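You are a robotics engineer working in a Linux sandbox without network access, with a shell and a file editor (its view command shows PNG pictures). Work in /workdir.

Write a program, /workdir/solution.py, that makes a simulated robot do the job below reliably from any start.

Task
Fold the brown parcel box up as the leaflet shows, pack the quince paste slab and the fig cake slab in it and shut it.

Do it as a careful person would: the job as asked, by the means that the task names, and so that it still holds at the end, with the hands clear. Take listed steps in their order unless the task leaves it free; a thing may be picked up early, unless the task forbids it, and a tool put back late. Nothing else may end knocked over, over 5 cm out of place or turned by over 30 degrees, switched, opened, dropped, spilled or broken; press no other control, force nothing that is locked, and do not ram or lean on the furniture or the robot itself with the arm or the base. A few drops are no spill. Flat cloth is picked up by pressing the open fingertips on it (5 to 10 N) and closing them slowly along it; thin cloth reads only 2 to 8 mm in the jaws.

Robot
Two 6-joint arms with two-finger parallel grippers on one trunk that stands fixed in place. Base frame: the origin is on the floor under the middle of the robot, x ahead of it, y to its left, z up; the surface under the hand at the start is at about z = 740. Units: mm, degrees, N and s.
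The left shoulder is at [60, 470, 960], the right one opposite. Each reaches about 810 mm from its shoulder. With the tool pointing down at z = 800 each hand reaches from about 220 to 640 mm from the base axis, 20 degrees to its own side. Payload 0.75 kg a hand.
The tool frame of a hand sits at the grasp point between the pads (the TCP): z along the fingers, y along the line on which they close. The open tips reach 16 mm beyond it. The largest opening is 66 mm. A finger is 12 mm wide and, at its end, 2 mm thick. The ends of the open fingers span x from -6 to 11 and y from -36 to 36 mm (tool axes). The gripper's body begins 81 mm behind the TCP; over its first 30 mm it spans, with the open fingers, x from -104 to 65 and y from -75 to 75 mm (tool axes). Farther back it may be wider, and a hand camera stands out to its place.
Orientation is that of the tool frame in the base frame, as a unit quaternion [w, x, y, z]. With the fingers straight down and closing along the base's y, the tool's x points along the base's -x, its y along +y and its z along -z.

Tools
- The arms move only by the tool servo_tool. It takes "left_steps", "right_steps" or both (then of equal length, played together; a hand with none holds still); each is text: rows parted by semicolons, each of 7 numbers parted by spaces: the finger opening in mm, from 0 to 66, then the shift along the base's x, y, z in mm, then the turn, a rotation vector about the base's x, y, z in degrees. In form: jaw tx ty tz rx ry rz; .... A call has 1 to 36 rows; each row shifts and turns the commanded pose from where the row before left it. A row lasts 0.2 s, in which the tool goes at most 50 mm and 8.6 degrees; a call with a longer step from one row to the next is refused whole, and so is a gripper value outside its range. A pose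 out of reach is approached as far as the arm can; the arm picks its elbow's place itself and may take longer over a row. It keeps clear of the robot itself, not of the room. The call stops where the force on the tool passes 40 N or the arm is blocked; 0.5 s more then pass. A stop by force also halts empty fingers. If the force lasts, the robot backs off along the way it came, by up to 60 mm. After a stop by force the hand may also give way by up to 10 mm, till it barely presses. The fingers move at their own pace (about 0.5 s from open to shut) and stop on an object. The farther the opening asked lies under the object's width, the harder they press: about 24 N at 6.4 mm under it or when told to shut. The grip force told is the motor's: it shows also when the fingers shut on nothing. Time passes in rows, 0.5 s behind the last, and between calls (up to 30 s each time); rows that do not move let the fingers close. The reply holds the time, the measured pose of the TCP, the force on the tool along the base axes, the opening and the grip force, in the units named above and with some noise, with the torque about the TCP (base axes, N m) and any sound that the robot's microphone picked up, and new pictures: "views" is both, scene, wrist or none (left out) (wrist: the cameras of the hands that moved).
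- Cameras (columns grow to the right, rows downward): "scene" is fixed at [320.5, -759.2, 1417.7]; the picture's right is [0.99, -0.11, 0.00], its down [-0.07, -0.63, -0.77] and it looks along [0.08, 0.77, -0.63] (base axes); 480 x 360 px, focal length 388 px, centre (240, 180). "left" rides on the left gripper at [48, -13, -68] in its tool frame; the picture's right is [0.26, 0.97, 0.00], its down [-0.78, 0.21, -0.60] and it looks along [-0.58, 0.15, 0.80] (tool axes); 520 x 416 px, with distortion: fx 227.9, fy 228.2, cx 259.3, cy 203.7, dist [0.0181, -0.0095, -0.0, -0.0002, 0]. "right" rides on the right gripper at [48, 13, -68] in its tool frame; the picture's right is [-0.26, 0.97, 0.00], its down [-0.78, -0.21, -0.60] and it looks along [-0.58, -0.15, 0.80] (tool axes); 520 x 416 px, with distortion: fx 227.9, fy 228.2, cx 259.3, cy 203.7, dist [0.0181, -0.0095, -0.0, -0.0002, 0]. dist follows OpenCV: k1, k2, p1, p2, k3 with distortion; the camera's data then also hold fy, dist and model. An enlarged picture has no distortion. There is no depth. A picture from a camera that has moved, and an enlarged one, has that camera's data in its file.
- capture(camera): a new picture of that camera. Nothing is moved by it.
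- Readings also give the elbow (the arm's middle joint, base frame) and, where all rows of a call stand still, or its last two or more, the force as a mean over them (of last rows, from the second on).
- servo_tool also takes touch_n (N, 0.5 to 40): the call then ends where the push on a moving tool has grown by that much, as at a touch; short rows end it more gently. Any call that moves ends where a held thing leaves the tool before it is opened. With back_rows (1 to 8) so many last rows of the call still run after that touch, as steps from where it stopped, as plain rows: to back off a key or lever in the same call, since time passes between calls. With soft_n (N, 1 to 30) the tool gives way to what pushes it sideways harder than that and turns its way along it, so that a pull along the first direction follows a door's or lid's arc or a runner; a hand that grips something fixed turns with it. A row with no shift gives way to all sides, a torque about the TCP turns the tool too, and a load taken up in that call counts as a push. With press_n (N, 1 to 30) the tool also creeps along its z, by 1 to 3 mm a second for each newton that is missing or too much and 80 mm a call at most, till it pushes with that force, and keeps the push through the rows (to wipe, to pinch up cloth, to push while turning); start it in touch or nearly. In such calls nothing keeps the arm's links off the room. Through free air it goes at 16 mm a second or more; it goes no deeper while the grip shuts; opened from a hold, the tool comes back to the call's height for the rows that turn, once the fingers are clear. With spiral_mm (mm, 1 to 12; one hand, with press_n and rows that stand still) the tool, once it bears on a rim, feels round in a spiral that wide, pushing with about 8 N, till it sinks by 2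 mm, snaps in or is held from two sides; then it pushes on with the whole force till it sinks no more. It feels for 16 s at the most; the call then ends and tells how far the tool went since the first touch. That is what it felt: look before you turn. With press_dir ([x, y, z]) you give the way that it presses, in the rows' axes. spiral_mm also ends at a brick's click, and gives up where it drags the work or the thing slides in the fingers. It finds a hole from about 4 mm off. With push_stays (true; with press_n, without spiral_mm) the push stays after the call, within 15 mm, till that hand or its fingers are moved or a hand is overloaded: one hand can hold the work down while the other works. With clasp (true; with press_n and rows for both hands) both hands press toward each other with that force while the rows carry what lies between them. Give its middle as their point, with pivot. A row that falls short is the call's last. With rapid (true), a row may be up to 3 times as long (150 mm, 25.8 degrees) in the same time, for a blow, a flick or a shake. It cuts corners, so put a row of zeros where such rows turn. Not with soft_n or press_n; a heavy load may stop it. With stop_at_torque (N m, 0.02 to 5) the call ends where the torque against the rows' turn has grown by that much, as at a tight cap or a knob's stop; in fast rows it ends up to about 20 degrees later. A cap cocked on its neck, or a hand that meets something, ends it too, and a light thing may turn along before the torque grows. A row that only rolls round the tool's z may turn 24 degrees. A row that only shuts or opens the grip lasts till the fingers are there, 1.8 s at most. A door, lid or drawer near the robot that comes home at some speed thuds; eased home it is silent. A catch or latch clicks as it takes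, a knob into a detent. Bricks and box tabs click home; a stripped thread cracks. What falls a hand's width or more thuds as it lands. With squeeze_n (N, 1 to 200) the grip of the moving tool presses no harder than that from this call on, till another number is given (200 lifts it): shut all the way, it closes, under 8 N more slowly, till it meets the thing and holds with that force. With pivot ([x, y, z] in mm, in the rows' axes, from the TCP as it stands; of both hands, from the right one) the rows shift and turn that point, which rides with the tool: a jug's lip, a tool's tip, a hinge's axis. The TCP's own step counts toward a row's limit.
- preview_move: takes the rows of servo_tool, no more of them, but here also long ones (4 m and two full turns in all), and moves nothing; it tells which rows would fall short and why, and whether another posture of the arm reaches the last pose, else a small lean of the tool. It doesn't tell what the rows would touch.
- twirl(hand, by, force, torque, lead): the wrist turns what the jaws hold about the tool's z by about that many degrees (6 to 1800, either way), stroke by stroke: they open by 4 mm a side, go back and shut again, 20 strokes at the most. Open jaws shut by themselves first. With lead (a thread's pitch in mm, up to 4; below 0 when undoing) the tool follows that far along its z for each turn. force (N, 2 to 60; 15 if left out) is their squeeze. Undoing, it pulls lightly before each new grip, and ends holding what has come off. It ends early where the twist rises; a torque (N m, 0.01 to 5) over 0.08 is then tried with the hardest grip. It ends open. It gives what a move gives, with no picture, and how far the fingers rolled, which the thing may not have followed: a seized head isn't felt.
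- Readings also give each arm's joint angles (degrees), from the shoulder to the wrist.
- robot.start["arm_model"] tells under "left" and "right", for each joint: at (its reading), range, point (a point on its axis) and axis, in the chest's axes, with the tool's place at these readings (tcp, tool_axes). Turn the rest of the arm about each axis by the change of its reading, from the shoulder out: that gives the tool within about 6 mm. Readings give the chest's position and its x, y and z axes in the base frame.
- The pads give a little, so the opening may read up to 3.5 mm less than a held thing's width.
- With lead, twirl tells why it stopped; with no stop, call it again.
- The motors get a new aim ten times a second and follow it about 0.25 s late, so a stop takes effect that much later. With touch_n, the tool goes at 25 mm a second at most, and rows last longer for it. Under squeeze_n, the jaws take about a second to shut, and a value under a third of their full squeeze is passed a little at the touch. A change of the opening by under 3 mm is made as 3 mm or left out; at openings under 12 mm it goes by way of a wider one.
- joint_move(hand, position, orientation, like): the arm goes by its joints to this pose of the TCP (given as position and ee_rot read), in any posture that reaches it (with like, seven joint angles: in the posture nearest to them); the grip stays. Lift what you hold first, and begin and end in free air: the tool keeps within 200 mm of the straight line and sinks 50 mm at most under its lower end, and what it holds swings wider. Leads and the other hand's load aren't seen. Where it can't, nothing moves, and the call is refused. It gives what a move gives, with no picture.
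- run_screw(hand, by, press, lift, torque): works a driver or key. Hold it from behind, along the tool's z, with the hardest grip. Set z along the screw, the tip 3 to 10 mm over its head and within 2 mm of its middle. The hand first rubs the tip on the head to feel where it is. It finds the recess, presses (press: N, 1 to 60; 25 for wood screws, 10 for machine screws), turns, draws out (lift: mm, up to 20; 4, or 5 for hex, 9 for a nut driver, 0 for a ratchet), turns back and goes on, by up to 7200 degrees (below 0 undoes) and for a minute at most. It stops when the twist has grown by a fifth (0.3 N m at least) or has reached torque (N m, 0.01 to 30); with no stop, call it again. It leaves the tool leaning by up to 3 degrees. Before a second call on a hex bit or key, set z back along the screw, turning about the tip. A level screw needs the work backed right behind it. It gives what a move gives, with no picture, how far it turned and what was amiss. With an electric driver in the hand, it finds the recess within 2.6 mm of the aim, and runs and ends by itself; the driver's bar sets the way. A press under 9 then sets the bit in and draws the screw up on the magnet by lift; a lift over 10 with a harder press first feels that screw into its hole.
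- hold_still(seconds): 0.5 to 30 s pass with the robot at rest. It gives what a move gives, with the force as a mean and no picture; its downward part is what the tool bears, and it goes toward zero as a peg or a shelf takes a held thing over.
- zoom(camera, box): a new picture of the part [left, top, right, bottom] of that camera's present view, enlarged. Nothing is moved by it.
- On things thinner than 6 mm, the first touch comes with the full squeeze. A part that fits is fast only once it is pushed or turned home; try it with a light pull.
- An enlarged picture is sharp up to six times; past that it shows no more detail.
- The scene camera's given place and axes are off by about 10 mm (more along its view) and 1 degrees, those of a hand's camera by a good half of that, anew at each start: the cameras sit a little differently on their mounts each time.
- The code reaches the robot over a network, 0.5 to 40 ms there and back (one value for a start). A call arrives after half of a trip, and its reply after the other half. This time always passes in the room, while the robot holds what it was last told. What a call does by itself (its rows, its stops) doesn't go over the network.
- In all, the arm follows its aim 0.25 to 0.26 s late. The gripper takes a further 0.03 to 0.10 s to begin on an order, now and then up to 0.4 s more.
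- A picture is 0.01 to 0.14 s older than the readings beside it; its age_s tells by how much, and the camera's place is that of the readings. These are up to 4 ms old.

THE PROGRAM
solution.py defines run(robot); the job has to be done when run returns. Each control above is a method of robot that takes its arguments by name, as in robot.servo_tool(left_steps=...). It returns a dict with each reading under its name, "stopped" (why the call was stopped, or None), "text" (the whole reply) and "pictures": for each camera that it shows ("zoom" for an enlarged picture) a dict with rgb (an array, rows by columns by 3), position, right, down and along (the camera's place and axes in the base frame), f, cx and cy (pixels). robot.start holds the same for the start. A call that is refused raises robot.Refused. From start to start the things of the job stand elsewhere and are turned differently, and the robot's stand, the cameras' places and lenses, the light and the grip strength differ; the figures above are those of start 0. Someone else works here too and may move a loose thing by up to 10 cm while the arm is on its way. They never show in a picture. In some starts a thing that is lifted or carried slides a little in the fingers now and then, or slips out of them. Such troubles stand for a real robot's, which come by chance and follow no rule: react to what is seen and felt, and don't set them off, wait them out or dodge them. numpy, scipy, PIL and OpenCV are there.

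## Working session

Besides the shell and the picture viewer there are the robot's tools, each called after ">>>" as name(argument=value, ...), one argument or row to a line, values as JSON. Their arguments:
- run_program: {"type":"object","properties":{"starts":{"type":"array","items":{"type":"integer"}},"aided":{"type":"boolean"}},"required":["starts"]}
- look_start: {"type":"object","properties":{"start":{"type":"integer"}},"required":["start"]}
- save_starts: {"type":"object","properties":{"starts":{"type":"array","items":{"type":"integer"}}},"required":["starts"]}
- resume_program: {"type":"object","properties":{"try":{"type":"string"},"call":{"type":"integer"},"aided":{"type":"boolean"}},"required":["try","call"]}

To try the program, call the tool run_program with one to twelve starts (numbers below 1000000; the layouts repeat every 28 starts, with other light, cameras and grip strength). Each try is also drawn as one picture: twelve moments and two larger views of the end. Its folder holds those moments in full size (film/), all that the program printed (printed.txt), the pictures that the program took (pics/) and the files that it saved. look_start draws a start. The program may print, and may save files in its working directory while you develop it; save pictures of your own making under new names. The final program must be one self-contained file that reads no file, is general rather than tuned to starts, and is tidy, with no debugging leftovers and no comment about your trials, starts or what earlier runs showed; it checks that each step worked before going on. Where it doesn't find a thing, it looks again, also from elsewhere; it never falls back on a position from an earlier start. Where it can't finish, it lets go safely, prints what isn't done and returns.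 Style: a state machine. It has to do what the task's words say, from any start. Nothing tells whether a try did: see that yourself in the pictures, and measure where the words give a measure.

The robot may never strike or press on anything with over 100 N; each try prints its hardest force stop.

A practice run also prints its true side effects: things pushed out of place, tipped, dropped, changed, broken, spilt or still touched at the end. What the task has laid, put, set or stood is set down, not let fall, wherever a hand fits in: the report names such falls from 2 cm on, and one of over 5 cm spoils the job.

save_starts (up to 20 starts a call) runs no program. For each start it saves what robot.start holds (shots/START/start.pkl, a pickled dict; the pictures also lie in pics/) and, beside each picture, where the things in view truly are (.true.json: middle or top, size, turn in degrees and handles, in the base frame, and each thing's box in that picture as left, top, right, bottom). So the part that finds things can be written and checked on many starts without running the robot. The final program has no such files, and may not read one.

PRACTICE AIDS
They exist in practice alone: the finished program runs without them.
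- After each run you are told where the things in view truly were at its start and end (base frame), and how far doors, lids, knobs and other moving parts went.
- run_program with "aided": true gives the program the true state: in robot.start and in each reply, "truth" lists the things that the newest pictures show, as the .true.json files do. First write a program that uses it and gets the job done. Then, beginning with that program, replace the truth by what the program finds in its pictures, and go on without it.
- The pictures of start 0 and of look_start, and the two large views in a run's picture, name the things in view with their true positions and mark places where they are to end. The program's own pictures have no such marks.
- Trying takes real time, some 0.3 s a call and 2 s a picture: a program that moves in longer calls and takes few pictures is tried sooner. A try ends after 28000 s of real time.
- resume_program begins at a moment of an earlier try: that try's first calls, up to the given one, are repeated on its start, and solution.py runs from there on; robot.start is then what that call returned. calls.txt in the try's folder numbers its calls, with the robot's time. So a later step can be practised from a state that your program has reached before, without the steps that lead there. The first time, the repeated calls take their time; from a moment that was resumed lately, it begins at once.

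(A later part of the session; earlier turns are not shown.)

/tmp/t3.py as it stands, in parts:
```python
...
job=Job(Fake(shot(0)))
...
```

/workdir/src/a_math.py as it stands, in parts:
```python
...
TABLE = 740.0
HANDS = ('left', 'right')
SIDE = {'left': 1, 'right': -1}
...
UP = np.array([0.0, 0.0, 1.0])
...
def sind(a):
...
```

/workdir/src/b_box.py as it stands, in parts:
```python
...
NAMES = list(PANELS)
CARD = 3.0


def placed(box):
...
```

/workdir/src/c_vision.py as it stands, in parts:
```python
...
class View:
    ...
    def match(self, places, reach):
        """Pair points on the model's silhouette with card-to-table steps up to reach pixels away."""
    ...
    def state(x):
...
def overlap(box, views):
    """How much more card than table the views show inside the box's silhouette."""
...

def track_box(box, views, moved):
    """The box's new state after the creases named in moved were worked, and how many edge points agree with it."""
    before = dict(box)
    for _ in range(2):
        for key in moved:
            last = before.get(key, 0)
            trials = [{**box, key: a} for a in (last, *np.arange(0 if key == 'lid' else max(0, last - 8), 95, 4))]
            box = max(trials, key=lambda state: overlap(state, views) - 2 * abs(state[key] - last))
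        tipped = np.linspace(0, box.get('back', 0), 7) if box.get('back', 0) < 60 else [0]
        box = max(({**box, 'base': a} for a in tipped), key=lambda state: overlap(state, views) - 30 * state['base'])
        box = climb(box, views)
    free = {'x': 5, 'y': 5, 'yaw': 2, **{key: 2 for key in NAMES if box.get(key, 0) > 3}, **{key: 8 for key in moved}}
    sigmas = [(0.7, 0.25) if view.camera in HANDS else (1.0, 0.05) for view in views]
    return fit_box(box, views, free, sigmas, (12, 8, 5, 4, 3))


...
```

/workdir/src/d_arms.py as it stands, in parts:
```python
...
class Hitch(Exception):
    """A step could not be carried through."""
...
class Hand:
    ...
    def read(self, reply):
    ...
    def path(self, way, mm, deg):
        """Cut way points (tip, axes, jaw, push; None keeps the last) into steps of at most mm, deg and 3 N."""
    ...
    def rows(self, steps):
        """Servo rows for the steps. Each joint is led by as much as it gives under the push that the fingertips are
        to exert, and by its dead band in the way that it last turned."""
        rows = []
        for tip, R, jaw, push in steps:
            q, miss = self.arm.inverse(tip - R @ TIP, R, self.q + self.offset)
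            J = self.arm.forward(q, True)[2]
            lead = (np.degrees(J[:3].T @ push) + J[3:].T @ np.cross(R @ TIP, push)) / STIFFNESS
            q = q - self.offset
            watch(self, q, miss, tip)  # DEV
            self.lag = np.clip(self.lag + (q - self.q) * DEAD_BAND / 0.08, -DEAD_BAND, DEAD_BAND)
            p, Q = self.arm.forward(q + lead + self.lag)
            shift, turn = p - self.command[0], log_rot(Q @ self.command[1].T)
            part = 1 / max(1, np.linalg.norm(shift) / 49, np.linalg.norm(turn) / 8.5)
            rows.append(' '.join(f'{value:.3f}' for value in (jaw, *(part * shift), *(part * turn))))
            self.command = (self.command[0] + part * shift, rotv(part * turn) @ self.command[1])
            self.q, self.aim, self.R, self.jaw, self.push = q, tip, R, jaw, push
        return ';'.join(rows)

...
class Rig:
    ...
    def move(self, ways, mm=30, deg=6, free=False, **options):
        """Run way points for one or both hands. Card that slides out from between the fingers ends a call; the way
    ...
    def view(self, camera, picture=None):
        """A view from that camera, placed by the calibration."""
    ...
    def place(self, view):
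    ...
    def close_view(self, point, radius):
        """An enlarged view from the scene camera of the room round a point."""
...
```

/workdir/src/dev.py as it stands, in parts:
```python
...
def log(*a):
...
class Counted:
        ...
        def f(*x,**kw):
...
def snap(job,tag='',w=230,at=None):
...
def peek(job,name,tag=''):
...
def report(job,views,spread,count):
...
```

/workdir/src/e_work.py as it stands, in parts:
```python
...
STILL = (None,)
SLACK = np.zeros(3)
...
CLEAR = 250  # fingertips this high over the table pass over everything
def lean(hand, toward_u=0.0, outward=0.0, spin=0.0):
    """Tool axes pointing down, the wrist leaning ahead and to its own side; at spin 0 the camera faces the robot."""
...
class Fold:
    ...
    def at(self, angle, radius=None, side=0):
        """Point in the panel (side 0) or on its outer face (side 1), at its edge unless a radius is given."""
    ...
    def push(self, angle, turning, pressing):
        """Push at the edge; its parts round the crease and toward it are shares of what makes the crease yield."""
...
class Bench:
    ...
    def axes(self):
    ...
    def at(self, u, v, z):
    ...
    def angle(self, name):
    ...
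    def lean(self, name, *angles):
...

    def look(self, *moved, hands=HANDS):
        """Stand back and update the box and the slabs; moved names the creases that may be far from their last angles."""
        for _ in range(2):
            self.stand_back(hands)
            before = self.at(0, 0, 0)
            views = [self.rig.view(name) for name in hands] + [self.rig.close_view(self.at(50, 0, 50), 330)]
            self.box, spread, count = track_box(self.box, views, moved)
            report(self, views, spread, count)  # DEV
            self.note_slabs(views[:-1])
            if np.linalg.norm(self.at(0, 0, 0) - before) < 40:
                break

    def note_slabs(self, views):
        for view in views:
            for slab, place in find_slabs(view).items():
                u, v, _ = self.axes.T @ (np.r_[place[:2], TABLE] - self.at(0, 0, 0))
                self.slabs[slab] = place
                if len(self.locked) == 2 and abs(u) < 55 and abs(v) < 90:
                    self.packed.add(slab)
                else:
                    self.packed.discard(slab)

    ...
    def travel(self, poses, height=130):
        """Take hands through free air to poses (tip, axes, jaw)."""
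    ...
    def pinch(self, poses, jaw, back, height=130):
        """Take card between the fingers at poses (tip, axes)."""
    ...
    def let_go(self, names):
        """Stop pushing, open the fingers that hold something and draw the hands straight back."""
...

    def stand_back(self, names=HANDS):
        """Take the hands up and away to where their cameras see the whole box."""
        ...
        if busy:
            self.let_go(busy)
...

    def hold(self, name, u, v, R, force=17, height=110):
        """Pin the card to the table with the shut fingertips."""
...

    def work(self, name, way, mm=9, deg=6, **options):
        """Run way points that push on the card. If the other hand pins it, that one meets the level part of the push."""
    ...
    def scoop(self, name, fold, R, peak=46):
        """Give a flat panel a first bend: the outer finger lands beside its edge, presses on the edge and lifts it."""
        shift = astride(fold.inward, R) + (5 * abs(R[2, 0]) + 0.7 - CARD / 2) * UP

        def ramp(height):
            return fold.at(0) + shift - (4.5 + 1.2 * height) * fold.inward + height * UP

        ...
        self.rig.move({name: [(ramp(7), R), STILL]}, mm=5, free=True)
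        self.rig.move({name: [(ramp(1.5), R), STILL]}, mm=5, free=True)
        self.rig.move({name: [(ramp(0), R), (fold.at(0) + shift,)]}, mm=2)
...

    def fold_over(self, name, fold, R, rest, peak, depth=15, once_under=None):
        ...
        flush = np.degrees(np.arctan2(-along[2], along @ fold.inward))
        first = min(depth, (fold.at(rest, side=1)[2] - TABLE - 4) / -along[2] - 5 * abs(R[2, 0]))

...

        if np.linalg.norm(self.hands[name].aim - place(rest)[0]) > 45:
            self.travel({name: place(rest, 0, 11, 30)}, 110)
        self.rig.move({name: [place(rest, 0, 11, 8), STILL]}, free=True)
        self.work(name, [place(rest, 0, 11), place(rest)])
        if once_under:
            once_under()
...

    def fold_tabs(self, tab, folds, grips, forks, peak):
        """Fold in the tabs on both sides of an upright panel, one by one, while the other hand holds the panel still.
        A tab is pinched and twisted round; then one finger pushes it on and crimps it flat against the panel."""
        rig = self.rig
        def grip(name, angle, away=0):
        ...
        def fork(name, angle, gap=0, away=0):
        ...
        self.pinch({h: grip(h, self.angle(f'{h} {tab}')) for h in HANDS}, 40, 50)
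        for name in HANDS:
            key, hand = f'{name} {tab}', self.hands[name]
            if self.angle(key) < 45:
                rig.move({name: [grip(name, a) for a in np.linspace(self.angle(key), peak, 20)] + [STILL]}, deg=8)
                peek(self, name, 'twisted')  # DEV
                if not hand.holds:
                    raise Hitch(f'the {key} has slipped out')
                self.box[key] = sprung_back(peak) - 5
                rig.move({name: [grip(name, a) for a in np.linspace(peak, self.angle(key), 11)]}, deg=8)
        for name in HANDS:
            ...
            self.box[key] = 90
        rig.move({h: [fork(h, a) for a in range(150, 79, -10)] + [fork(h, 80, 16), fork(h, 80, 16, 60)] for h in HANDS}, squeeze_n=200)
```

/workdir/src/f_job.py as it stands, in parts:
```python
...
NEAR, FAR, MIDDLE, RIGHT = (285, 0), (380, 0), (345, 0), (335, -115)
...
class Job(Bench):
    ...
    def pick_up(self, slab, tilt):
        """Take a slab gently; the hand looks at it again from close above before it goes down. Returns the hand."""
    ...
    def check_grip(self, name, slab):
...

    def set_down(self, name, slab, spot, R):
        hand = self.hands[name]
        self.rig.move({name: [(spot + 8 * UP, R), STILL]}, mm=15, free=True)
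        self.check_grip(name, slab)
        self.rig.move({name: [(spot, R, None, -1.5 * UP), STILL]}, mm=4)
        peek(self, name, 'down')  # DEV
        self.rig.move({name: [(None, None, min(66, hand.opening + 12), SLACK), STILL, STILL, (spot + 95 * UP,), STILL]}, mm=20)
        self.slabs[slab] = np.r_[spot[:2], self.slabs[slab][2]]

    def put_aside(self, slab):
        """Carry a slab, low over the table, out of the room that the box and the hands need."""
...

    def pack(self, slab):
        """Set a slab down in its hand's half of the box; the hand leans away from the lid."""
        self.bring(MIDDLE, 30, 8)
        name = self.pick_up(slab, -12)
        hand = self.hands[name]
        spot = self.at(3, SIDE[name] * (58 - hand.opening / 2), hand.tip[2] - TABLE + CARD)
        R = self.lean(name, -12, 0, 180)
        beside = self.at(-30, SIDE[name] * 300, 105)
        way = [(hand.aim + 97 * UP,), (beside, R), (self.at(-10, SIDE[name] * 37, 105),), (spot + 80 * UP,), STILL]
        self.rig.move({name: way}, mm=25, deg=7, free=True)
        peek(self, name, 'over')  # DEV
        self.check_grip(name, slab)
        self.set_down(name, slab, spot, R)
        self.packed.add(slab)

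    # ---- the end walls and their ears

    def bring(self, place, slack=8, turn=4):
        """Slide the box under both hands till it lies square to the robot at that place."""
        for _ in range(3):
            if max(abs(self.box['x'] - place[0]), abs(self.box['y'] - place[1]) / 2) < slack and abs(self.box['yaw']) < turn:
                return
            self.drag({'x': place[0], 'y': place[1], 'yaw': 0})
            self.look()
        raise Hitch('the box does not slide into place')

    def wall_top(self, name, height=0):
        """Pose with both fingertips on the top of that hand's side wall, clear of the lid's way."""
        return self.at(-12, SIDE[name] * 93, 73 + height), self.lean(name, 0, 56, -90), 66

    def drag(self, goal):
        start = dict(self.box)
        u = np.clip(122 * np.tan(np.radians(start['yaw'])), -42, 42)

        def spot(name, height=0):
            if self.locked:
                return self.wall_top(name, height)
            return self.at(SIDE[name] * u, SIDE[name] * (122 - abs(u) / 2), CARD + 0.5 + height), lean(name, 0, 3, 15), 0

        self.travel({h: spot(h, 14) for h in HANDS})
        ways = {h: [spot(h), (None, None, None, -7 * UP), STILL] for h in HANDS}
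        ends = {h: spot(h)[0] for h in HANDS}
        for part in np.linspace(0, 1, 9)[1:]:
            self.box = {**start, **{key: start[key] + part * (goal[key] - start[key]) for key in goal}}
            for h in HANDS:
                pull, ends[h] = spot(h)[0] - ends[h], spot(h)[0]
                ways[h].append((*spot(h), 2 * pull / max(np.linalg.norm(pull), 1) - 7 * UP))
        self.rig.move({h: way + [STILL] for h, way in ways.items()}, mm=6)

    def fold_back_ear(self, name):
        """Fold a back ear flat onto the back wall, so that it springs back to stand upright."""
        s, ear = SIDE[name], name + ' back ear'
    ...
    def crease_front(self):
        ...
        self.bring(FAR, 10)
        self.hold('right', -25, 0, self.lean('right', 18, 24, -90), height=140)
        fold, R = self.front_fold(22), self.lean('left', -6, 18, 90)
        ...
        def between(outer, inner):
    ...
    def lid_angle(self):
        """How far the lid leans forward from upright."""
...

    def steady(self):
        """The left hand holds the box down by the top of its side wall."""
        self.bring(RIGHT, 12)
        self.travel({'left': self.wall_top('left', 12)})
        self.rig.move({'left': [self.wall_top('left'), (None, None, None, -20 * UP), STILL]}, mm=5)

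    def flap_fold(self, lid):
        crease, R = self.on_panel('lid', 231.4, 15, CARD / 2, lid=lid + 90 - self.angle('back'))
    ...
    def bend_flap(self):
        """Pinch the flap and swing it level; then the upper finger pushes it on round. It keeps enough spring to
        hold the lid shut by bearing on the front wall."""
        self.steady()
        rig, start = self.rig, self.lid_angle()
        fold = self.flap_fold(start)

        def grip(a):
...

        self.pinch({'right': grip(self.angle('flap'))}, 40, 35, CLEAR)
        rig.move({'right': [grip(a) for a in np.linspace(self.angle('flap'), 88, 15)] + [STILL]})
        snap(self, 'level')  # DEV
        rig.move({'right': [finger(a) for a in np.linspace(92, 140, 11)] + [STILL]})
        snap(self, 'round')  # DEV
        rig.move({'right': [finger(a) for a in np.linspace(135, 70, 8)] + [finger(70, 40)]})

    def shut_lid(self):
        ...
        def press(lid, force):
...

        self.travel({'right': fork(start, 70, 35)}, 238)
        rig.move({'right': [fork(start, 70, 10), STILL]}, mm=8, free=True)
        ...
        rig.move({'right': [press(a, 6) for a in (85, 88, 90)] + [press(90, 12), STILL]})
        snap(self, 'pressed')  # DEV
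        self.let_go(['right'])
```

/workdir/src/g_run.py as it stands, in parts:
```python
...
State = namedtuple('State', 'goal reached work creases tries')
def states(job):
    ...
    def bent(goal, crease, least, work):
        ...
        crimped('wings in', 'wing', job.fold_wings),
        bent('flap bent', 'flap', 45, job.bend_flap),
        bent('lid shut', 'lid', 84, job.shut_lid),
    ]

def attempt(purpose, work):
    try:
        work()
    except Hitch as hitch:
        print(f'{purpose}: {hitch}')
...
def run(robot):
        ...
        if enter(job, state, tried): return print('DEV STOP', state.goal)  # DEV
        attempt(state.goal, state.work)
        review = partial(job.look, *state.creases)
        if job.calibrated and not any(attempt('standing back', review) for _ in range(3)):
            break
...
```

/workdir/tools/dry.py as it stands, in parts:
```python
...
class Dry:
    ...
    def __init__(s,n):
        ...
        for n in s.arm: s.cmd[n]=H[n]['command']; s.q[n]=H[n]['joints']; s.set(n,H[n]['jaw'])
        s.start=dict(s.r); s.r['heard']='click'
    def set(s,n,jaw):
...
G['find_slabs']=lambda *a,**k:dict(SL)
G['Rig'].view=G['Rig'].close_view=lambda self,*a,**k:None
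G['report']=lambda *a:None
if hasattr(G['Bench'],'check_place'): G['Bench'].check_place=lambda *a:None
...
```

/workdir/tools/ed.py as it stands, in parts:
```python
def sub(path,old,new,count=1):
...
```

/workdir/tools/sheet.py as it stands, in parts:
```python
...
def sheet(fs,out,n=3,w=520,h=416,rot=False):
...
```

>>> resume_program(
  try="096_start3",
  call=48,
  aided=true,
)

```text
start 3: the program ran to its end; ended at 139 s after 44 calls; force stops 0; side effects: none; picture: runs/097_start3/film.png
truly, at the start (base frame, mm): brown parcel box middle [338.0, -7.0, 741.0], turned -56.0 degrees; quince paste slab middle [312.0, 343.0, 750.0], turned 80.0 degrees; brown parcel box inside top [342.0, -5.0, 743.0], turned -56.0 degrees; fig cake slab middle [529.0, -360.0, 750.0], turned -68.0 degrees; brown parcel box right front ear middle [331.0, -156.0, 741.0], turned to -0.0 degrees (shut 90.0, open 0.0); brown parcel box right outer wall middle [411.0, -116.0, 741.0], turned to -0.0 degrees (shut 90.0, open 0.0); brown parcel box front wall middle [264.0, -56.0, 741.0], turned to 0.0 degrees (shut 90.0, open 0.0); brown parcel box right wall top middle [430.0, -146.0, 741.0], turned to 0.0 degrees (shut 90.0, open 0.0); brown parcel box right inner wall middle [450.0, -176.0, 741.0], turned to 0.0 degrees (shut 90.0, open 0.0); brown parcel box left outer wall middle [266.0, 102.0, 741.0], turned to -0.0 degrees (shut 90.0, open 0.0); brown parcel box left wall top middle [246.0, 132.0, 741.0], turned to 0.0 degrees (shut 90.0, open 0.0); brown parcel box right back ear middle [478.0, -59.0, 741.0], turned to 0.0 degrees (shut 90.0, open 0.0); brown parcel box left inner wall middle [227.0, 161.0, 741.0], turned to 0.0 degrees (shut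 90.0, open 0.0); brown parcel box left back ear middle [345.0, 141.0, 741.0], turned to 0.0 degrees (shut 90.0, open 0.0); brown parcel box left front ear middle [199.0, 45.0, 741.0], turned to -0.0 degrees (shut 90.0, open 0.0); brown parcel box back wall middle [413.0, 42.0, 741.0], turned to -0.0 degrees (shut 90.0, open 0.0)
truly, at the end (base frame, mm): brown parcel box middle [287.0, -4.0, 742.0], turned -90.0 degrees; quince paste slab middle [423.0, 408.0, 750.0], turned 80.0 degrees; brown parcel box inside top [291.0, -4.0, 743.0], turned -90.0 degrees; fig cake slab middle [414.0, -414.0, 750.0], turned -68.0 degrees; brown parcel box right inner wall middle [287.0, -206.0, 742.0], turned to 0.0 degrees (shut 90.0, open 0.0); brown parcel box right wall top middle [287.0, -171.0, 742.0], turned to 0.1 degrees (shut 90.0, open 0.0); brown parcel box left inner wall middle [287.0, 198.0, 742.0], turned to 0.0 degrees (shut 90.0, open 0.0); brown parcel box left wall top middle [287.0, 163.0, 742.0], turned to 0.1 degrees (shut 90.0, open 0.0); brown parcel box right outer wall middle [287.0, -135.0, 741.0], turned to -0.0 degrees (shut 90.0, open 0.0); brown parcel box left outer wall middle [287.0, 127.0, 741.0], turned to -0.0 degrees (shut 90.0, open 0.0); brown parcel box right front ear middle [200.0, -124.0, 742.0], turned to 0.0 degrees (shut 90.0, open 0.0); brown parcel box left front ear middle [200.0, 116.0, 742.0], turned to 0.0 degrees (shut 90.0, open 0.0); brown parcel box right back ear middle [375.0, -124.0, 742.0], turned to 0.1 degrees (shut 90.0, open 0.0); brown parcel box left back ear middle [375.0, 116.0, 742.0], turned to 0.1 degrees (shut 90.0, open 0.0); brown parcel box front wall middle [199.0, -4.0, 742.0], turned to 0.0 degrees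 (shut 90.0, open 0.0); brown parcel box right lid wing middle [464.0, -115.0, 742.0], turned to 0.0 degrees (shut 90.0, open 0.0)
truly, parts that move: brown parcel box right front ear turns from 90 (shut) to 0 (open) degrees: -0 at the start, -0 to -0 on the way, 0 at the end; brown parcel box right outer wall turns from 90 (shut) to 0 (open) degrees: -0 at the start, -0 to -0 on the way, -0 at the end; brown parcel box front wall turns from 90 (shut) to 0 (open) degrees: 0 at the start, 0 to 0 on the way, 0 at the end; brown parcel box right wall top turns from 90 (shut) to 0 (open) degrees: 0 at the start, 0 to 0.1 on the way, 0.1 at the end; brown parcel box right inner wall turns from 90 (shut) to 0 (open) degrees: 0 at the start, 0 to 0 on the way, 0 at the end; brown parcel box left outer wall turns from 90 (shut) to 0 (open) degrees: -0 at the start, -0 to -0 on the way, -0 at the end; brown parcel box left wall top turns from 90 (shut) to 0 (open) degrees: 0 at the start, 0 to 0.1 on the way, 0.1 at the end; brown parcel box right back ear turns from 90 (shut) to 0 (open) degrees: 0 at the start, 0 to 0.1 on the way, 0.1 at the end
```

```bash
cd /workdir && cat > tools/last.sh <<'EOF'
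#!/bin/bash
# prints the log of the newest try, squeezed
d=$(ls -d /workdir/runs/* | tail -1); echo $d
sed -E 's/\[ +/[/g; s/ +/ /g; s/\. / /g; s/\.\]/]/g; s/ \]/]/g' $d/log.txt | cut -c1-${1:-210}
EOF
chmod +x tools/last.sh; tools/last.sh
```

```text
/workdir/runs/097_start3
{'x': np.float64(339.89341687150244), 'y': np.float64(-3.8019349834838265), 'yaw': np.float64(33.99811026721524), 'base': np.float64(0.0)}
pressed l:e[1.6 0 -1.4]F[-4 5 12] dq[-0.3 0.2 -0 0.4 -0.4 -0.9] | r:e[0.5 -0.1 -0.4]F[-4 -4 12] dq[-0.2 0.1 0 0.5 -0.1 -0.6]
0.25 l:e[1.3 0.1 -1.2]F[2 -7 4] dq[-0.2 0.2 -0.1 0.2 -0.1 -0.7] | r:e[-0.1 -1.8 -0.4]F[8 7 4] dq[-0.2 -0.1 0.3 0.3 -0.1 -0.5]
0.5 l:e[1.3 -0 -1.1]F[-6 5 11] dq[-0.2 0.2 -0.2 0.2 -0.1 -0.6] | r:e[1.8 -2.9 -0.1]F[8 4 4] dq[-0.3 -0.1 0.2 -0.3 0 -0.2]
0.75 l:e[0.8 0.5 -1.3]F[-5 6 11] dq[-0.2 0.3 -0.2 0.3 0.1 -0.9] | r:e[2.1 -3.8 -0.4]F[7 6 2] dq[-0.4 -0.1 0.3 -0.5 0.1 -0.1]
1.0 l:e[1.3 0.6 -1.3]F[-3 8 12] dq[-0.2 0.3 -0.2 0.2 0 -0.8] | r:e[2.6 -3.9 0]F[7 5 2] dq[-0.5 -0 0.1 -0.2 0.5 -0.7]
 look#59 529 x=312.5/311.0 y=-8.5/-12.0 yaw=15.8/15.0 
pressed l:e[-0.7 1.3 -1.5]F[-2 6 19] dq[0.1 0.1 0.2 -0.2 -0.1 -0.2] | r:e[-0.4 -0.9 -0.3]F[-3 -2 20] dq[-0.1 0 0 0.4 0.2 -0.7]
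0.25 l:e[-1.6 1.3 -1.4]F[3 -12 12] dq[0.1 -0.1 0.5 -0.2 -0.4 -0.1] | r:e[0.8 -3 -0.2]F[9 4 9] dq[-0.2 -0.1 0.2 -0.3 0.2 -0.2]
0.5 l:e[-1.2 3 -1.4]F[-1 -9 10] dq[-0 -0.1 0.6 -0.2 -0.3 -0.2] | r:e[2.2 -3.4 -0.2]F[10 5 8] dq[-0.4 0.1 -0.3 -0.2 0.9 -0.5]
0.75 l:e[-0.5 3.9 -1.4]F[0 -4 6] dq[-0.1 -0.2 0.7 -0.3 -0.2 -0.1] | r:e[3.2 -4.6 0]F[10 4 8] dq[-0.6 -0.1 0.2 -0.3 0.3 -1]
1.0 l:e[-0.5 4.8 -1.5]F[-4 2 8] dq[-0.2 -0.2 0.7 -0.3 -0.1 -0.4] | r:e[2.3 -4.9 -0.1]F[9 2 10] dq[-0.5 -0.2 0.5 -0.3 0.1 -0.7]
 look#70 528 x=292.3/291.0 y=-1.7/-5.0 yaw=4.6/4.0 
pressed l:e[0 -1 -1.5]F[-0 3 16] dq[0 0.3 -0.2 0.2 -0 -0.5] | r:e[2.8 -0.2 -0.2]F[-4 -4 22] dq[-0.4 0.1 -0.1 0.2 -0.2 -0.3]
 MOVED box [291 -5 741] [308 -5 741] -86.0 0
0.25 l:e[-4.7 -0.6 -1.5]F[-12 5 19] dq[0.3 0.3 -0.2 0.7 0.7 -0.7] | r:e[-0.4 -1 -0.5]F[-10 -4 20] dq[-0.3 0 0.1 0.8 0.1 -0.4]
 MOVED box [308 -5 741] [330 -5 741] -87.0 0
0.5 l:e[-5.4 -0 -1.6]F[-14 8 20] dq[0.3 0.3 -0.2 0.6 0.9 -0.6] | r:e[0.3 -1.1 -0.5]F[-11 -7 21] dq[-0.3 0.1 0 0.6 0.1 -0.2]
 MOVED box [330 -5 741] [351 -5 741] -88.0 0
0.75 l:e[-5.7 -0.1 -1.6]F[-14 8 22] dq[0.3 0.1 0.1 0.6 0.6 -0.6] | r:e[0.2 -1.6 -0.6]F[-10 -7 22] dq[-0.3 0 0.1 0.5 0.1 -0.1]
 MOVED box [351 -5 741] [373 -5 741] -89.0 0
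1.0 l:e[-5 -0.6 -1.6]F[-15 9 22] dq[0.3 0.2 -0.1 0.6 0.7 -0.7] | r:e[0.4 -2 -0.6]F[-12 -7 22] dq[-0.4 0.1 -0 0.6 0.3 0.2]
 look#81 602 x=375.1/374.0 y=-0.9/-5.0 yaw=1.1/1.0 
pressed l:e[-0.4 -0 -1.8]F[-3 6 21] dq[0.2 0.1 0.2 -0.5 -0.4 0.5] | r:e[0.6 0.3 -0.3]F[-4 -3 22] dq[0.1 0.1 -0.1 -0.3 -0.1 -0.1]
 MOVED box [374 -5 741] [354 -5 741] -89.0 0
0.25 l:e[-0.1 0.1 -1.2]F[10 -5 11] dq[0.2 0 0.2 -0.6 -0.5 0.3] | r:e[2 -1.8 -0.3]F[11 6 11] dq[-0.2 -0.1 0.3 -0.5 -0.5 0.1]
 MOVED box [354 -5 741] [332 -5 741] -89.0 0
0.5 l:e[-1.1 0.8 -1.3]F[10 -5 11] dq[0.3 -0.1 0.5 -0.7 -0.6 0.5] | r:e[2.1 -2.8 -0.3]F[10 5 11] dq[-0.2 -0.1 0.2 -0.8 -0.2 0.4]
 MOVED box [332 -5 741] [309 -5 741] -90.0 0
0.75 l:e[-1.6 1.5 -1.3]F[10 -4 9] dq[0.3 0 0.3 -0.6 -0 0.5] | r:e[1.8 -3 -0.4]F[9 4 10] dq[-0.2 -0 0.1 -0.7 0.1 0.3]
 MOVED box [309 -5 741] [288 -4 741] -90.0 0
1.0 l:e[-0.6 1.9 -1]F[9 -5 10] dq[0.1 0.1 0 -0.7 0.3 0.2] | r:e[1.2 -3.2 -0.1]F[9 3 11] dq[-0.2 0 -0 -0.6 0.5 0.3]
 look#92 529 x=288.7/287.0 y=-0.8/-4.0 yaw=0.4/0.0 
```

```bash
cd /workdir && for s in 6 1 2 4; do echo S$s; python3 tools/summ.py 096 $s 'left side locked 1' 'right side locked 1' | grep -B3 -A2 ' under' | cut -c1-170; done; python3 tools/summ.py 096 6 'front ears in' | tail -2
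```

```text
S6
   MOVED box [378 0 745] [349 -6 741] -89.0 0
  look#214 454 x=344.7/349.0 y=-5.1/-6.0 yaw=-0.2/1.0 front=86.9/87.2 lfe=90.1/103.2~2
   MOVED box [349 -6 742] [353 -1 756] -89.0 14
#219 under [2.2 2.3 -1.6] [-6 8 8] [-0 -2 -4] 65.7 T[357,-2,769 y1 t0] lfe=103 li=-4 lo=-8 lt=-4
   MOVED box [357 -2 769] [349 -5 741] -90.0 0
#222 peak [1.7 0.2 -6.3] [-5 6 1] [1 1 11] 29.8 T[349,-5,741 y0 t0] li=-0 lo=0 lt=-0
--
#299 pinched [-1.9 1.1 -2.2] [3 -3 6] [4 6 1] 8.6 T[343,-4,742 y3 t0]
  look#303 369 x=343.7/348.0 y=0.9/0.0 yaw=-0.1/1.0
   MOVED box [348 0 741] [350 3 758] -89.0 9
#308 under [-1.1 2.2 -1.7] [-3 -4 3] [4 -7 -5] 65.9 T[350,3,757 y1 t9] ro=-3
   MOVED box [350 3 757] [349 0 741] -89.0 0
#311 peak [-2.1 3.1 -5.7] [-3 -6 1] [-1 7 10] 29.4 T[349,0,741 y1 t0] ri=6 ro=88 rt=7
S1
#192 pinched [1 1.9 -0.7] [-3 -6 2] [-5 6 -3] 1.6 T[373,0,743 y-1 t2] front=85 lfe=103
   MOVED box [373 0 743] [344 -4 742] -91.0 0
  look#196 399 x=343.8/344.0 y=-4.1/-4.0 yaw=-0.7/-1.0 lfe=90.0/103.1~2
#201 under [-0.1 1.8 0.3] [-4 5 2] [-1 -0 -3] 66.0 T[345,-2,755 y0 t13] front=73 lfe=103
#204 peak [0.8 0.2 -4.7] [-3 6 2] [-2 -8 14] 28.4 T[343,-5,742 y0 t0] front=85 li=7 lo=85 lt=8
  look#208 329 x=343.1/343.0 y=-5.3/-5.0 yaw=-0.1/0.0 lo=40.3/39.5 lfe=89.9/103.1~2
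--
#253 pinched [0.9 -2.4 0.8] [-2 4 3] [5 5 0] 8.4 T[336,-14,742 y-1 t0]
  look#257 560 x=342.1/342.0 y=-2.5/-2.0 yaw=-0.8/-1.0
   MOVED box [342 -2 741] [343 1 758] -91.0 9
#262 under [1.2 -0.1 0.5] [-4 -4 3] [4 -7 -4] 66.0 T[342,2,757 y-1 t9] ro=-3
   MOVED box [342 2 757] [345 -1 741] -91.0 0
#265 peak [1 0.2 -3.5] [-3 -6 1] [-3 8 14] 28.8 T[344,-1,741 y-1 t0] ri=7 ro=85 rt=8
S2
#202 pinched [-0.1 2 -0.5] [-3 -6 1] [-6 5 -4] 1.8 T[372,1,742 y-2 t1] front=85 lfe=103
   MOVED box [372 1 742] [344 -3 741] -91.0 0
  look#206 404 x=343.9/344.0 y=-2.4/-3.0 yaw=-0.8/-1.0 front=94.4/86.5~7 lfe=90.0/103.2~2
#211 under [0.7 1.1 -0.6] [-3 5 2] [-1 -3 -4] 66.0 T[345,-3,754 y-1 t12] front=75 lfe=103
#214 peak [0.7 -0.7 -4.8] [-4 6 2] [3 0 15] 27.8 T[343,-3,742 y-1 t0] front=85 li=7 lo=86 lt=7
  look#218 356 x=343.5/343.0 y=-3.5/-3.0 yaw=-0.6/-1.0 lo=41.4/40.4 lfe=89.9/103.1~2
--
#273 pinched [2 -0.4 -0.8] [-4 6 2] [6 6 1] 8.7 T[339,-11,742 y0 t0] rfe=88
  look#277 437 x=342.5/341.0 y=-4.0/-3.0 yaw=-0.6/-1.0 front=91.2/87.8~3
   MOVED box [341 -3 741] [342 0 759] -91.0 9
#282 under [-1 -0.6 0.7] [-4 -3 2] [4 -6 -4] 66.0 T[343,0,758 y-1 t9] front=88 rfe=88 ro=-2
   MOVED box [343 0 758] [342 -2 741] -91.0 0
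#285 peak [-0.7 0.6 -5.3] [-4 -6 1] [-2 7 10] 28.5 T[342,-2,741 y-1 t0] ri=6 ro=86 rt=7
S4
#202 pinched [1 3.1 2 ] [-4 -8 2] [-6 6 -3] 1.9 T[373,0,741 y1 t0] front=86 lfe=103 rfe=88
   MOVED box [373 0 741] [348 -2 742] -90.0 0
  look#206 377 x=348.0/348.0 y=-0.8/-2.0 yaw=-0.7/0.0 lfe=89.9/103.1~2
#211 under [-0.9 -0.6 -0.3] [-4 3 3] [-1 -3 -4] 65.7 T[350,-2,753 y0 t11] front=76 lfe=103 rfe=88
#214 peak [-0.9 -2.2 -3.8] [-5 6 1] [1 0 11] 28.2 T[348,-2,741 y0 t0] front=83 li=6 lo=86 lt=7
  look#218 289 x=348.0/348.0 y=-1.6/-2.0 yaw=-0.1/0.0 lo=40.9/40.3 lfe=89.8/103.1~2
--
#267 pinched [1.4 -2.2 1.5] [-3 5 3] [5 5 0] 8.4 T[342,-7,742 y3 t0] rfe=87
  look#271 504 x=342.3/343.0 y=-0.3/-2.0 yaw=0.3/1.0 rfe=90.2/87.2~2
   MOVED box [343 -2 741] [343 1 758] -90.0 9
#276 under [1.3 0.2 0.2] [-4 -3 3] [4 -6 -3] 65.4 T[344,1,757 y0 t9] rfe=87 ro=-2
   MOVED box [344 1 757] [344 -2 741] -90.0 0
#279 peak [2.8 1.1 -4.7] [-5 -7 1] [-3 7 13] 28.5 T[344,-2,741 y0 t0] rfe=89 ri=7 ro=86 rt=7
#200 crimped [-0.5 -1.9 -1.8] [-2 -10 4] [-1 7 6] 6.1 T[378,-1,741 y2 t0] front=78 rfe=172
  look#205 632 x=372.4/376.0 y=-0.9/-1.0 yaw=1.9/3.0 front=70.3/70.2 lfe=90.1/103.2~2 rfe=90.1/89.5~2
```

```bash
cd /workdir && cat > tools/pics.py <<'EOF'
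"""pics.py RUNDIR first last -> sheet of the pictures taken by those calls"""
import sys,glob,re,json
sys.path.insert(0,'/workdir/tools'); from sheet import sheet
d='/workdir/runs/'+sys.argv[1]; a,b=int(sys.argv[2]),int(sys.argv[3])
calls=[int(l.split()[0]) for l in open(d+'/calls.txt') if re.match(r'\d+ ',l) and l.split()[-1] in('capture','zoom')]
fs=sorted(glob.glob(d+'/pics/*.png'),key=lambda f:int(f.split('/')[-1].split('_')[0]))
n=min(len(fs),len(calls)); m=list(zip(calls[-n:],fs[-n:])); sel=[(c,f) for c,f in m if a<=c<=b]
print([(c,f.split('/')[-1]) for c,f in sel]); w=int(sys.argv[4]) if len(sys.argv)>4 else 520
sheet([f for c,f in sel],'/workdir/v/a.png',min(len(sel),1560//w),w,int(w*.8))
EOF
python3 tools/pics.py 096_start6 213 222
```

```text
[(213, '249_left.png'), (214, '250_zoom.png'), (219, '256_left.png'), (222, '259_left.png')]
```

View /workdir/v/a.png

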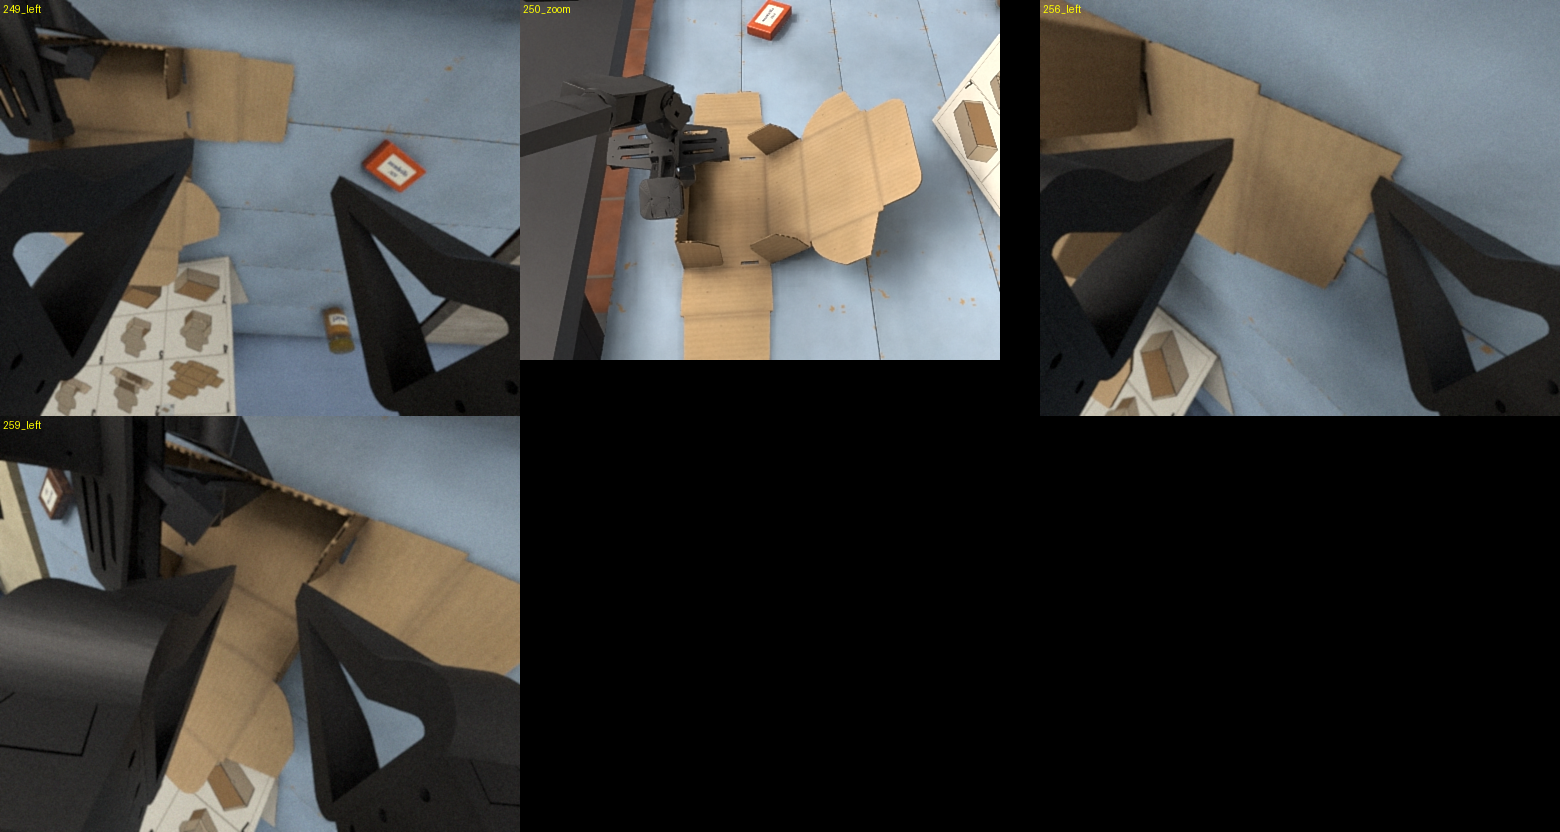

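```bash
cd /workdir && cp -r src src_096 && cat tools/ed.py && cat > /tmp/e.py <<'EOF'
exec(open('tools/ed.py').read())
V,D,E,F,G='src/c_vision.py','src/d_arms.py','src/e_work.py','src/f_job.py','src/g_run.py'
between(V,'def track_box(','''        tipped = np.linspace''','''def postures(box, crease, angle):
    """The ways the box can lie with a crease at that angle: with its back wall low, it may have tipped over onto that
    wall; with its lid low, the flap is inside."""
    box = {**box, crease: angle}
    if crease == 'back' and angle < 60:
        return [{**box, 'base': 0}, {**box, 'base': angle}]
    if crease == 'lid':
        return [{**box, 'flap': FLAP_REST if angle < 60 else 180 - angle}]
    return [box]


def track_box(box, views, moved):
    """The box's new state after the creases named in moved were worked, and how many edge points agree with it."""
    before = dict(box)
    for _ in range(2):
        for key in moved:
            last = before.get(key, 0)
            angles = (last, *np.arange(0 if key == 'lid' else max(0, last - 8), 95, 4))
            trials = [trial for a in angles for trial in postures(box, key, a)]
            box = max(trials, key=lambda state: overlap(state, views) - 2 * abs(state[key] - last))
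''')
sub('src/b_box.py',"CARD = 3.0\n","CARD = 3.0\nFLAP_REST = 62  # the flap springs back to this angle after it has been bent\n")
# scoop lower, wider gap
sub(E,"(5 * abs(R[2, 0]) + 0.7 - CARD / 2) * UP","(5 * abs(R[2, 0]) - 0.6 - CARD / 2) * UP")
sub(E,"self.rig.move({name: [(ramp(1.5), R), STILL]}, mm=5, free=True)","self.rig.move({name: [(ramp(2.5), R), STILL]}, mm=5, free=True)")
sub(E,"(4.5 + 1.2 * height) * fold.inward","(3.5 + 1.2 * height) * fold.inward")
sub(E,"""        if np.linalg.norm(self.hands[name].aim - place(rest)[0]) > 45:
            self.travel({name: place(rest, 0, 11, 30)}, 110)
        self.rig.move({name: [place(rest, 0, 11, 8), STILL]}, free=True)
        self.work(name, [place(rest, 0, 11), place(rest)])
""","""        if np.linalg.norm(self.hands[name].aim - place(rest)[0]) > 45:
            self.travel({name: place(rest, 0, room, 30)}, 110)
        self.rig.move({name: [place(rest, 0, room, 8), STILL]}, free=True)
        self.work(name, [place(rest, 0, room), place(rest)])
""")
sub(E,"""        first = min(depth,""","""        room = 8 + 1.5 * depth * along @ fold.inward
        first = min(depth,""")
# crimp both tabs together
between(E,"""        for name in HANDS:
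            key, hand = f'{name} {tab}', self.hands[name]
            rig.move({name: [(None, None, 30)""","""        rig.move({h: [fork(h, a) for a in range(150, 79""","""        for name in HANDS:
            off = grip(name, self.angle(f'{name} {tab}'), 50)
            rig.move({name: [(None, None, 30), STILL, STILL, off, fork(name, 45, 16, 55), STILL]}, deg=8, free=True)
            rig.move({name: [fork(name, 45, 16), STILL]}, mm=15, free=True)
        rig.move({h: [fork(h, a) for a in range(45, 151, 7)] + [STILL] for h in HANDS}, mm=6)
        rig.move({h: [(*fork(h, 172)[:2], 0)] + [STILL] * 10 for h in HANDS}, squeeze_n=16)
        for h in HANDS: peek(self, h, 'crimped')  # DEV
        self.box.update({f'{h} {tab}': 92 for h in HANDS if 2.8 < self.hands[h].opening < 12})
""")
sub(E,'''"""Fold in the tabs on both sides of an upright panel, one by one, while the other hand holds the panel still.
        A tab is pinched and twisted round; then one finger pushes it on and crimps it flat against the panel."""''','''"""Fold in the tabs on both sides of an upright panel. Each is pinched and twisted round while the other hand
        holds the panel still; then one finger pushes it on and crimps it flat against the panel."""''')
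between(E,"    def look(self","    def note_slabs",'''    def look(self, *moved, hands=HANDS):
        """Stand back and update the box and the slabs; moved names the creases that may be far from their last angles."""
        for _ in range(2):
            self.stand_back(hands, aslant='lid' in moved)
            before = self.at(0, 0, 0)
            views = [self.rig.view(name) for name in hands] + [self.rig.close_view(self.at(50, 0, 50), 330)]
            self.box, spread, count = track_box(self.box, views, moved)
            report(self, views, spread, count)  # DEV
            self.note_slabs(views[:-1])
            if np.linalg.norm(self.at(0, 0, 0) - before) < 40:
                break

''')
between(E,"    def stand_back(","    def hold(",'''    def stand_back(self, names=HANDS, aslant=False):
        """Take the hands up and away to where their cameras see the box from above, or aslant from its sides."""
        busy = [h for h in names if self.hands[h].holds or self.hands[h].push.any()]
        if busy:
            self.let_go(busy)
        height, outward = (175, 35) if aslant else (CLEAR, 0)
        posts = {h: np.array([self.box['x'] - 30, self.box['y'] + SIDE[h] * 190, TABLE + height]) for h in names}
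        self.travel({h: (post, lean(h, 0, outward, 10), 66) for h, post in posts.items()}, CLEAR)

''')
between(F,"    def bring(","    def fold_back_ear",'''    def bring(self, place, slack=8, turn=4):
        """Slide the box under both hands till it lies square to the robot at that place."""
        for leeway in (1, 1, 1.5, 2):
            off = abs(self.box['x'] - place[0]) / slack, abs(self.box['y'] - place[1]) / slack / 2, abs(self.box['yaw']) / turn
            if max(off) < leeway:
                return
            self.drag({'x': place[0], 'y': place[1], 'yaw': 0})
            self.look()
        raise Hitch('the box does not slide into place')

    def wall_top(self, name, height=0):
        """Pose with both fingertips hooked over the top of that hand's side wall."""
        return self.at(-12, SIDE[name] * 87, 72 + height), self.lean(name, 0, 56, -90), 66

    def drag(self, goal):
        start = dict(self.box)
        u = np.sign(start['yaw']) * np.clip(250 - start['x'] + 125 * abs(sind(start['yaw'])), 0, 40)

        def spot(name, height=0):
            if self.locked:
                return self.wall_top(name, height)
            return self.at(SIDE[name] * u, SIDE[name] * (125 - abs(u) / 3), CARD + 0.5 + height), self.lean(name, 0, 3, 15), 0

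        self.travel({h: spot(h, 14) for h in HANDS})
        ways = {h: [spot(h), (None, None, None, -13 * UP), STILL] for h in HANDS}
        ends = {h: spot(h)[0] for h in HANDS}
        for part in np.linspace(0, 1, 9)[1:]:
            self.box = {**start, **{key: start[key] + part * (goal[key] - start[key]) for key in goal}}
            for h in HANDS:
                pull, ends[h] = spot(h)[0] - ends[h], spot(h)[0]
                ways[h].append((*spot(h), 4.5 * pull / max(np.linalg.norm(pull), 1) - 13 * UP))
        self.rig.move({h: way + [STILL] for h, way in ways.items()}, mm=6)

''')
sub(F,"self.lean('right', 18, 24, -90), height=140)","self.lean('right', 18, 24, -90), 15, 140)")
between(F,"    def set_down(","    def put_aside",'''    def set_down(self, name, slab, spot, R):
        hand = self.hands[name]
        self.rig.move({name: [(spot + 8 * UP, R), STILL]}, mm=4, free=True)
        self.check_grip(name, slab)
        self.rig.move({name: [(spot, R, None, -1.5 * UP), STILL]}, mm=4)
        peek(self, name, 'down')  # DEV
        self.rig.move({name: [(None, None, min(66, hand.opening + 12), SLACK), STILL, STILL, (spot + 95 * UP,), STILL]}, mm=20)
        self.slabs[slab] = np.r_[spot[:2], self.slabs[slab][2]]

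''')
between(F,"    def pack(","    # ---- the end walls",'''    def pack(self, slab):
        """Lower a slab into its hand's half of the box, with the hand leaning away from the lid, and set it down
        toward the back wall, so that the flap finds room in front of it."""
        self.bring(MIDDLE, 30, 8)
        name = self.pick_up(slab, -14)
        hand, s, R = self.hands[name], SIDE[name], self.lean(name, -14, 0, 180)
        middle = self.at(2, s * (58 - hand.opening / 2), hand.tip[2] - TABLE + CARD)
        self.rig.move({name: [(hand.aim + 16 * UP,), STILL]}, mm=8, free=True)
        self.rig.move({name: [(self.at(-10, s * 230, 26), R), STILL]}, mm=25, deg=7, free=True)
        self.check_grip(name, slab)
        way = [(self.at(-20, s * 165, 92),), (self.at(-20, s * 37, 92),), (middle + 80 * UP,), STILL]
        self.rig.move({name: way}, mm=25, free=True)
        peek(self, name, 'over')  # DEV
        self.check_grip(name, slab)
        self.rig.move({name: [(middle + 16 * UP, R), STILL]}, mm=15, free=True)
        self.set_down(name, slab, middle + 9 * self.axes[:, 0], R)
        self.packed.add(slab)

''')
between(F,"    def steady(","    def flap_fold","")
sub(F,'''        self.steady()
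        rig, start = self.rig, self.lid_angle()
        fold = self.flap_fold(start)
''','''        self.bring(RIGHT, 14)
        rig, start = self.rig, self.lid_angle()
        fold = self.flap_fold(start)
''')
sub(F,'''"""Pinch the flap and swing it level; then the upper finger pushes it on round. It keeps enough spring to
        hold the lid shut by bearing on the front wall."""''','''"""With the left hand holding the box down, pinch the flap and swing it level; then the upper finger pushes
        it on round. It keeps enough spring to hold the lid shut by bearing on the front wall."""''')
sub(F,"""        self.pinch({'right': grip(self.angle('flap'))}, 40, 35, CLEAR)
""","""        self.travel({'left': self.wall_top('left', 12)})
        rig.move({'left': [self.wall_top('left'), (None, None, None, -17 * UP), STILL]}, mm=5)
        self.pinch({'right': grip(self.angle('flap'))}, 40, 35, CLEAR)
""")
sub(F,"""        snap(self, 'round')  # DEV
""","""        snap(self, 'round')  # DEV
        self.box['flap'] = FLAP_REST
""")
sub(F,'''        self.steady()
        rig, start''','''        if self.lid_angle() < 15:
            self.bring(RIGHT, 25, 8)
        rig, start''')
between(F,"        self.travel({'right': fork(start, 70, 35)}, 238)","        snap(self, 'pressed')",'''        if start < 60:
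            self.travel({'right': fork(start, 70, 35)}, 238)
            rig.move({'right': [fork(start, 70, 10), STILL]}, mm=8, free=True)
            rig.move({'right': [fork(start, a) for a in range(70, 116, 9)] + [STILL]}, mm=8)
            snap(self, 'fork')  # DEV
            rig.move({'right': [fork(a) for a in np.linspace(start, 66, 14)] + [STILL]})
            snap(self, '66')  # DEV
        else:
            tip, R, jaw, _ = press(start, 0)
            self.travel({'right': (tip + 20 * UP, R, jaw)}, 160)
        rig.move({'right': [press(a, 6) for a in np.linspace(max(start, 68), 90, 9)] + [press(90, 9), STILL]})
''')
sub(G,"bent('flap bent', 'flap', 45, job.bend_flap)","State('flap bent', lambda: job.angle('flap') > 45, job.bend_flap, [], 4)")
sub(G,"bent('lid shut', 'lid', 84, job.shut_lid)","State('lid shut', lambda: job.lid_angle() > 86, job.shut_lid, ['lid'], 4)")
sub(G,"def attempt(purpose, work):","def attempt(robot, purpose, work):")
sub(G,"except Hitch as hitch","except (Hitch, robot.Refused) as hitch")
sub(G,"attempt(state.goal,","attempt(robot, state.goal,")
sub(G,"attempt('standing back',","attempt(robot, 'standing back',")
sub(D,"for value in (jaw, *(part","for value in (np.clip(jaw, 0, 66), *(part")
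# dry run
sub('tools/dry.py',"G['Rig'].view=G['Rig'].close_view=lambda self,*a,**k:None","G['Rig'].view=G['Rig'].close_view=lambda self,*a,**k:None\nG['MAXTRY']=4")
sub('tools/dry.py',"s.start=dict(s.r); s.r['heard']='click'","s.start=dict(s.r); s.r['heard']='click'; s.r['t']=0")
EOF
python3 /tmp/e.py && python3 tools/build.py MAXTRY=3 && timeout 500 python3 tools/dry.py 3
```

```text
def sub(path,old,new,count=1):
    path='/workdir/src/'+path if '/' not in path else path
    s=open(path).read(); assert old in s,(path,old[:60]); open(path,'w').write(s.replace(old,new,count))
def between(path,a,b,new):
    path='/workdir/src/'+path if '/' not in path else path
    s=open(path).read(); i=s.index(a); j=s.index(b,i+1) if b else len(s); open(path,'w').write(s[:i]+new+s[j:])
The box is folded, packed and shut.
3 4433 rows 288 calls
```

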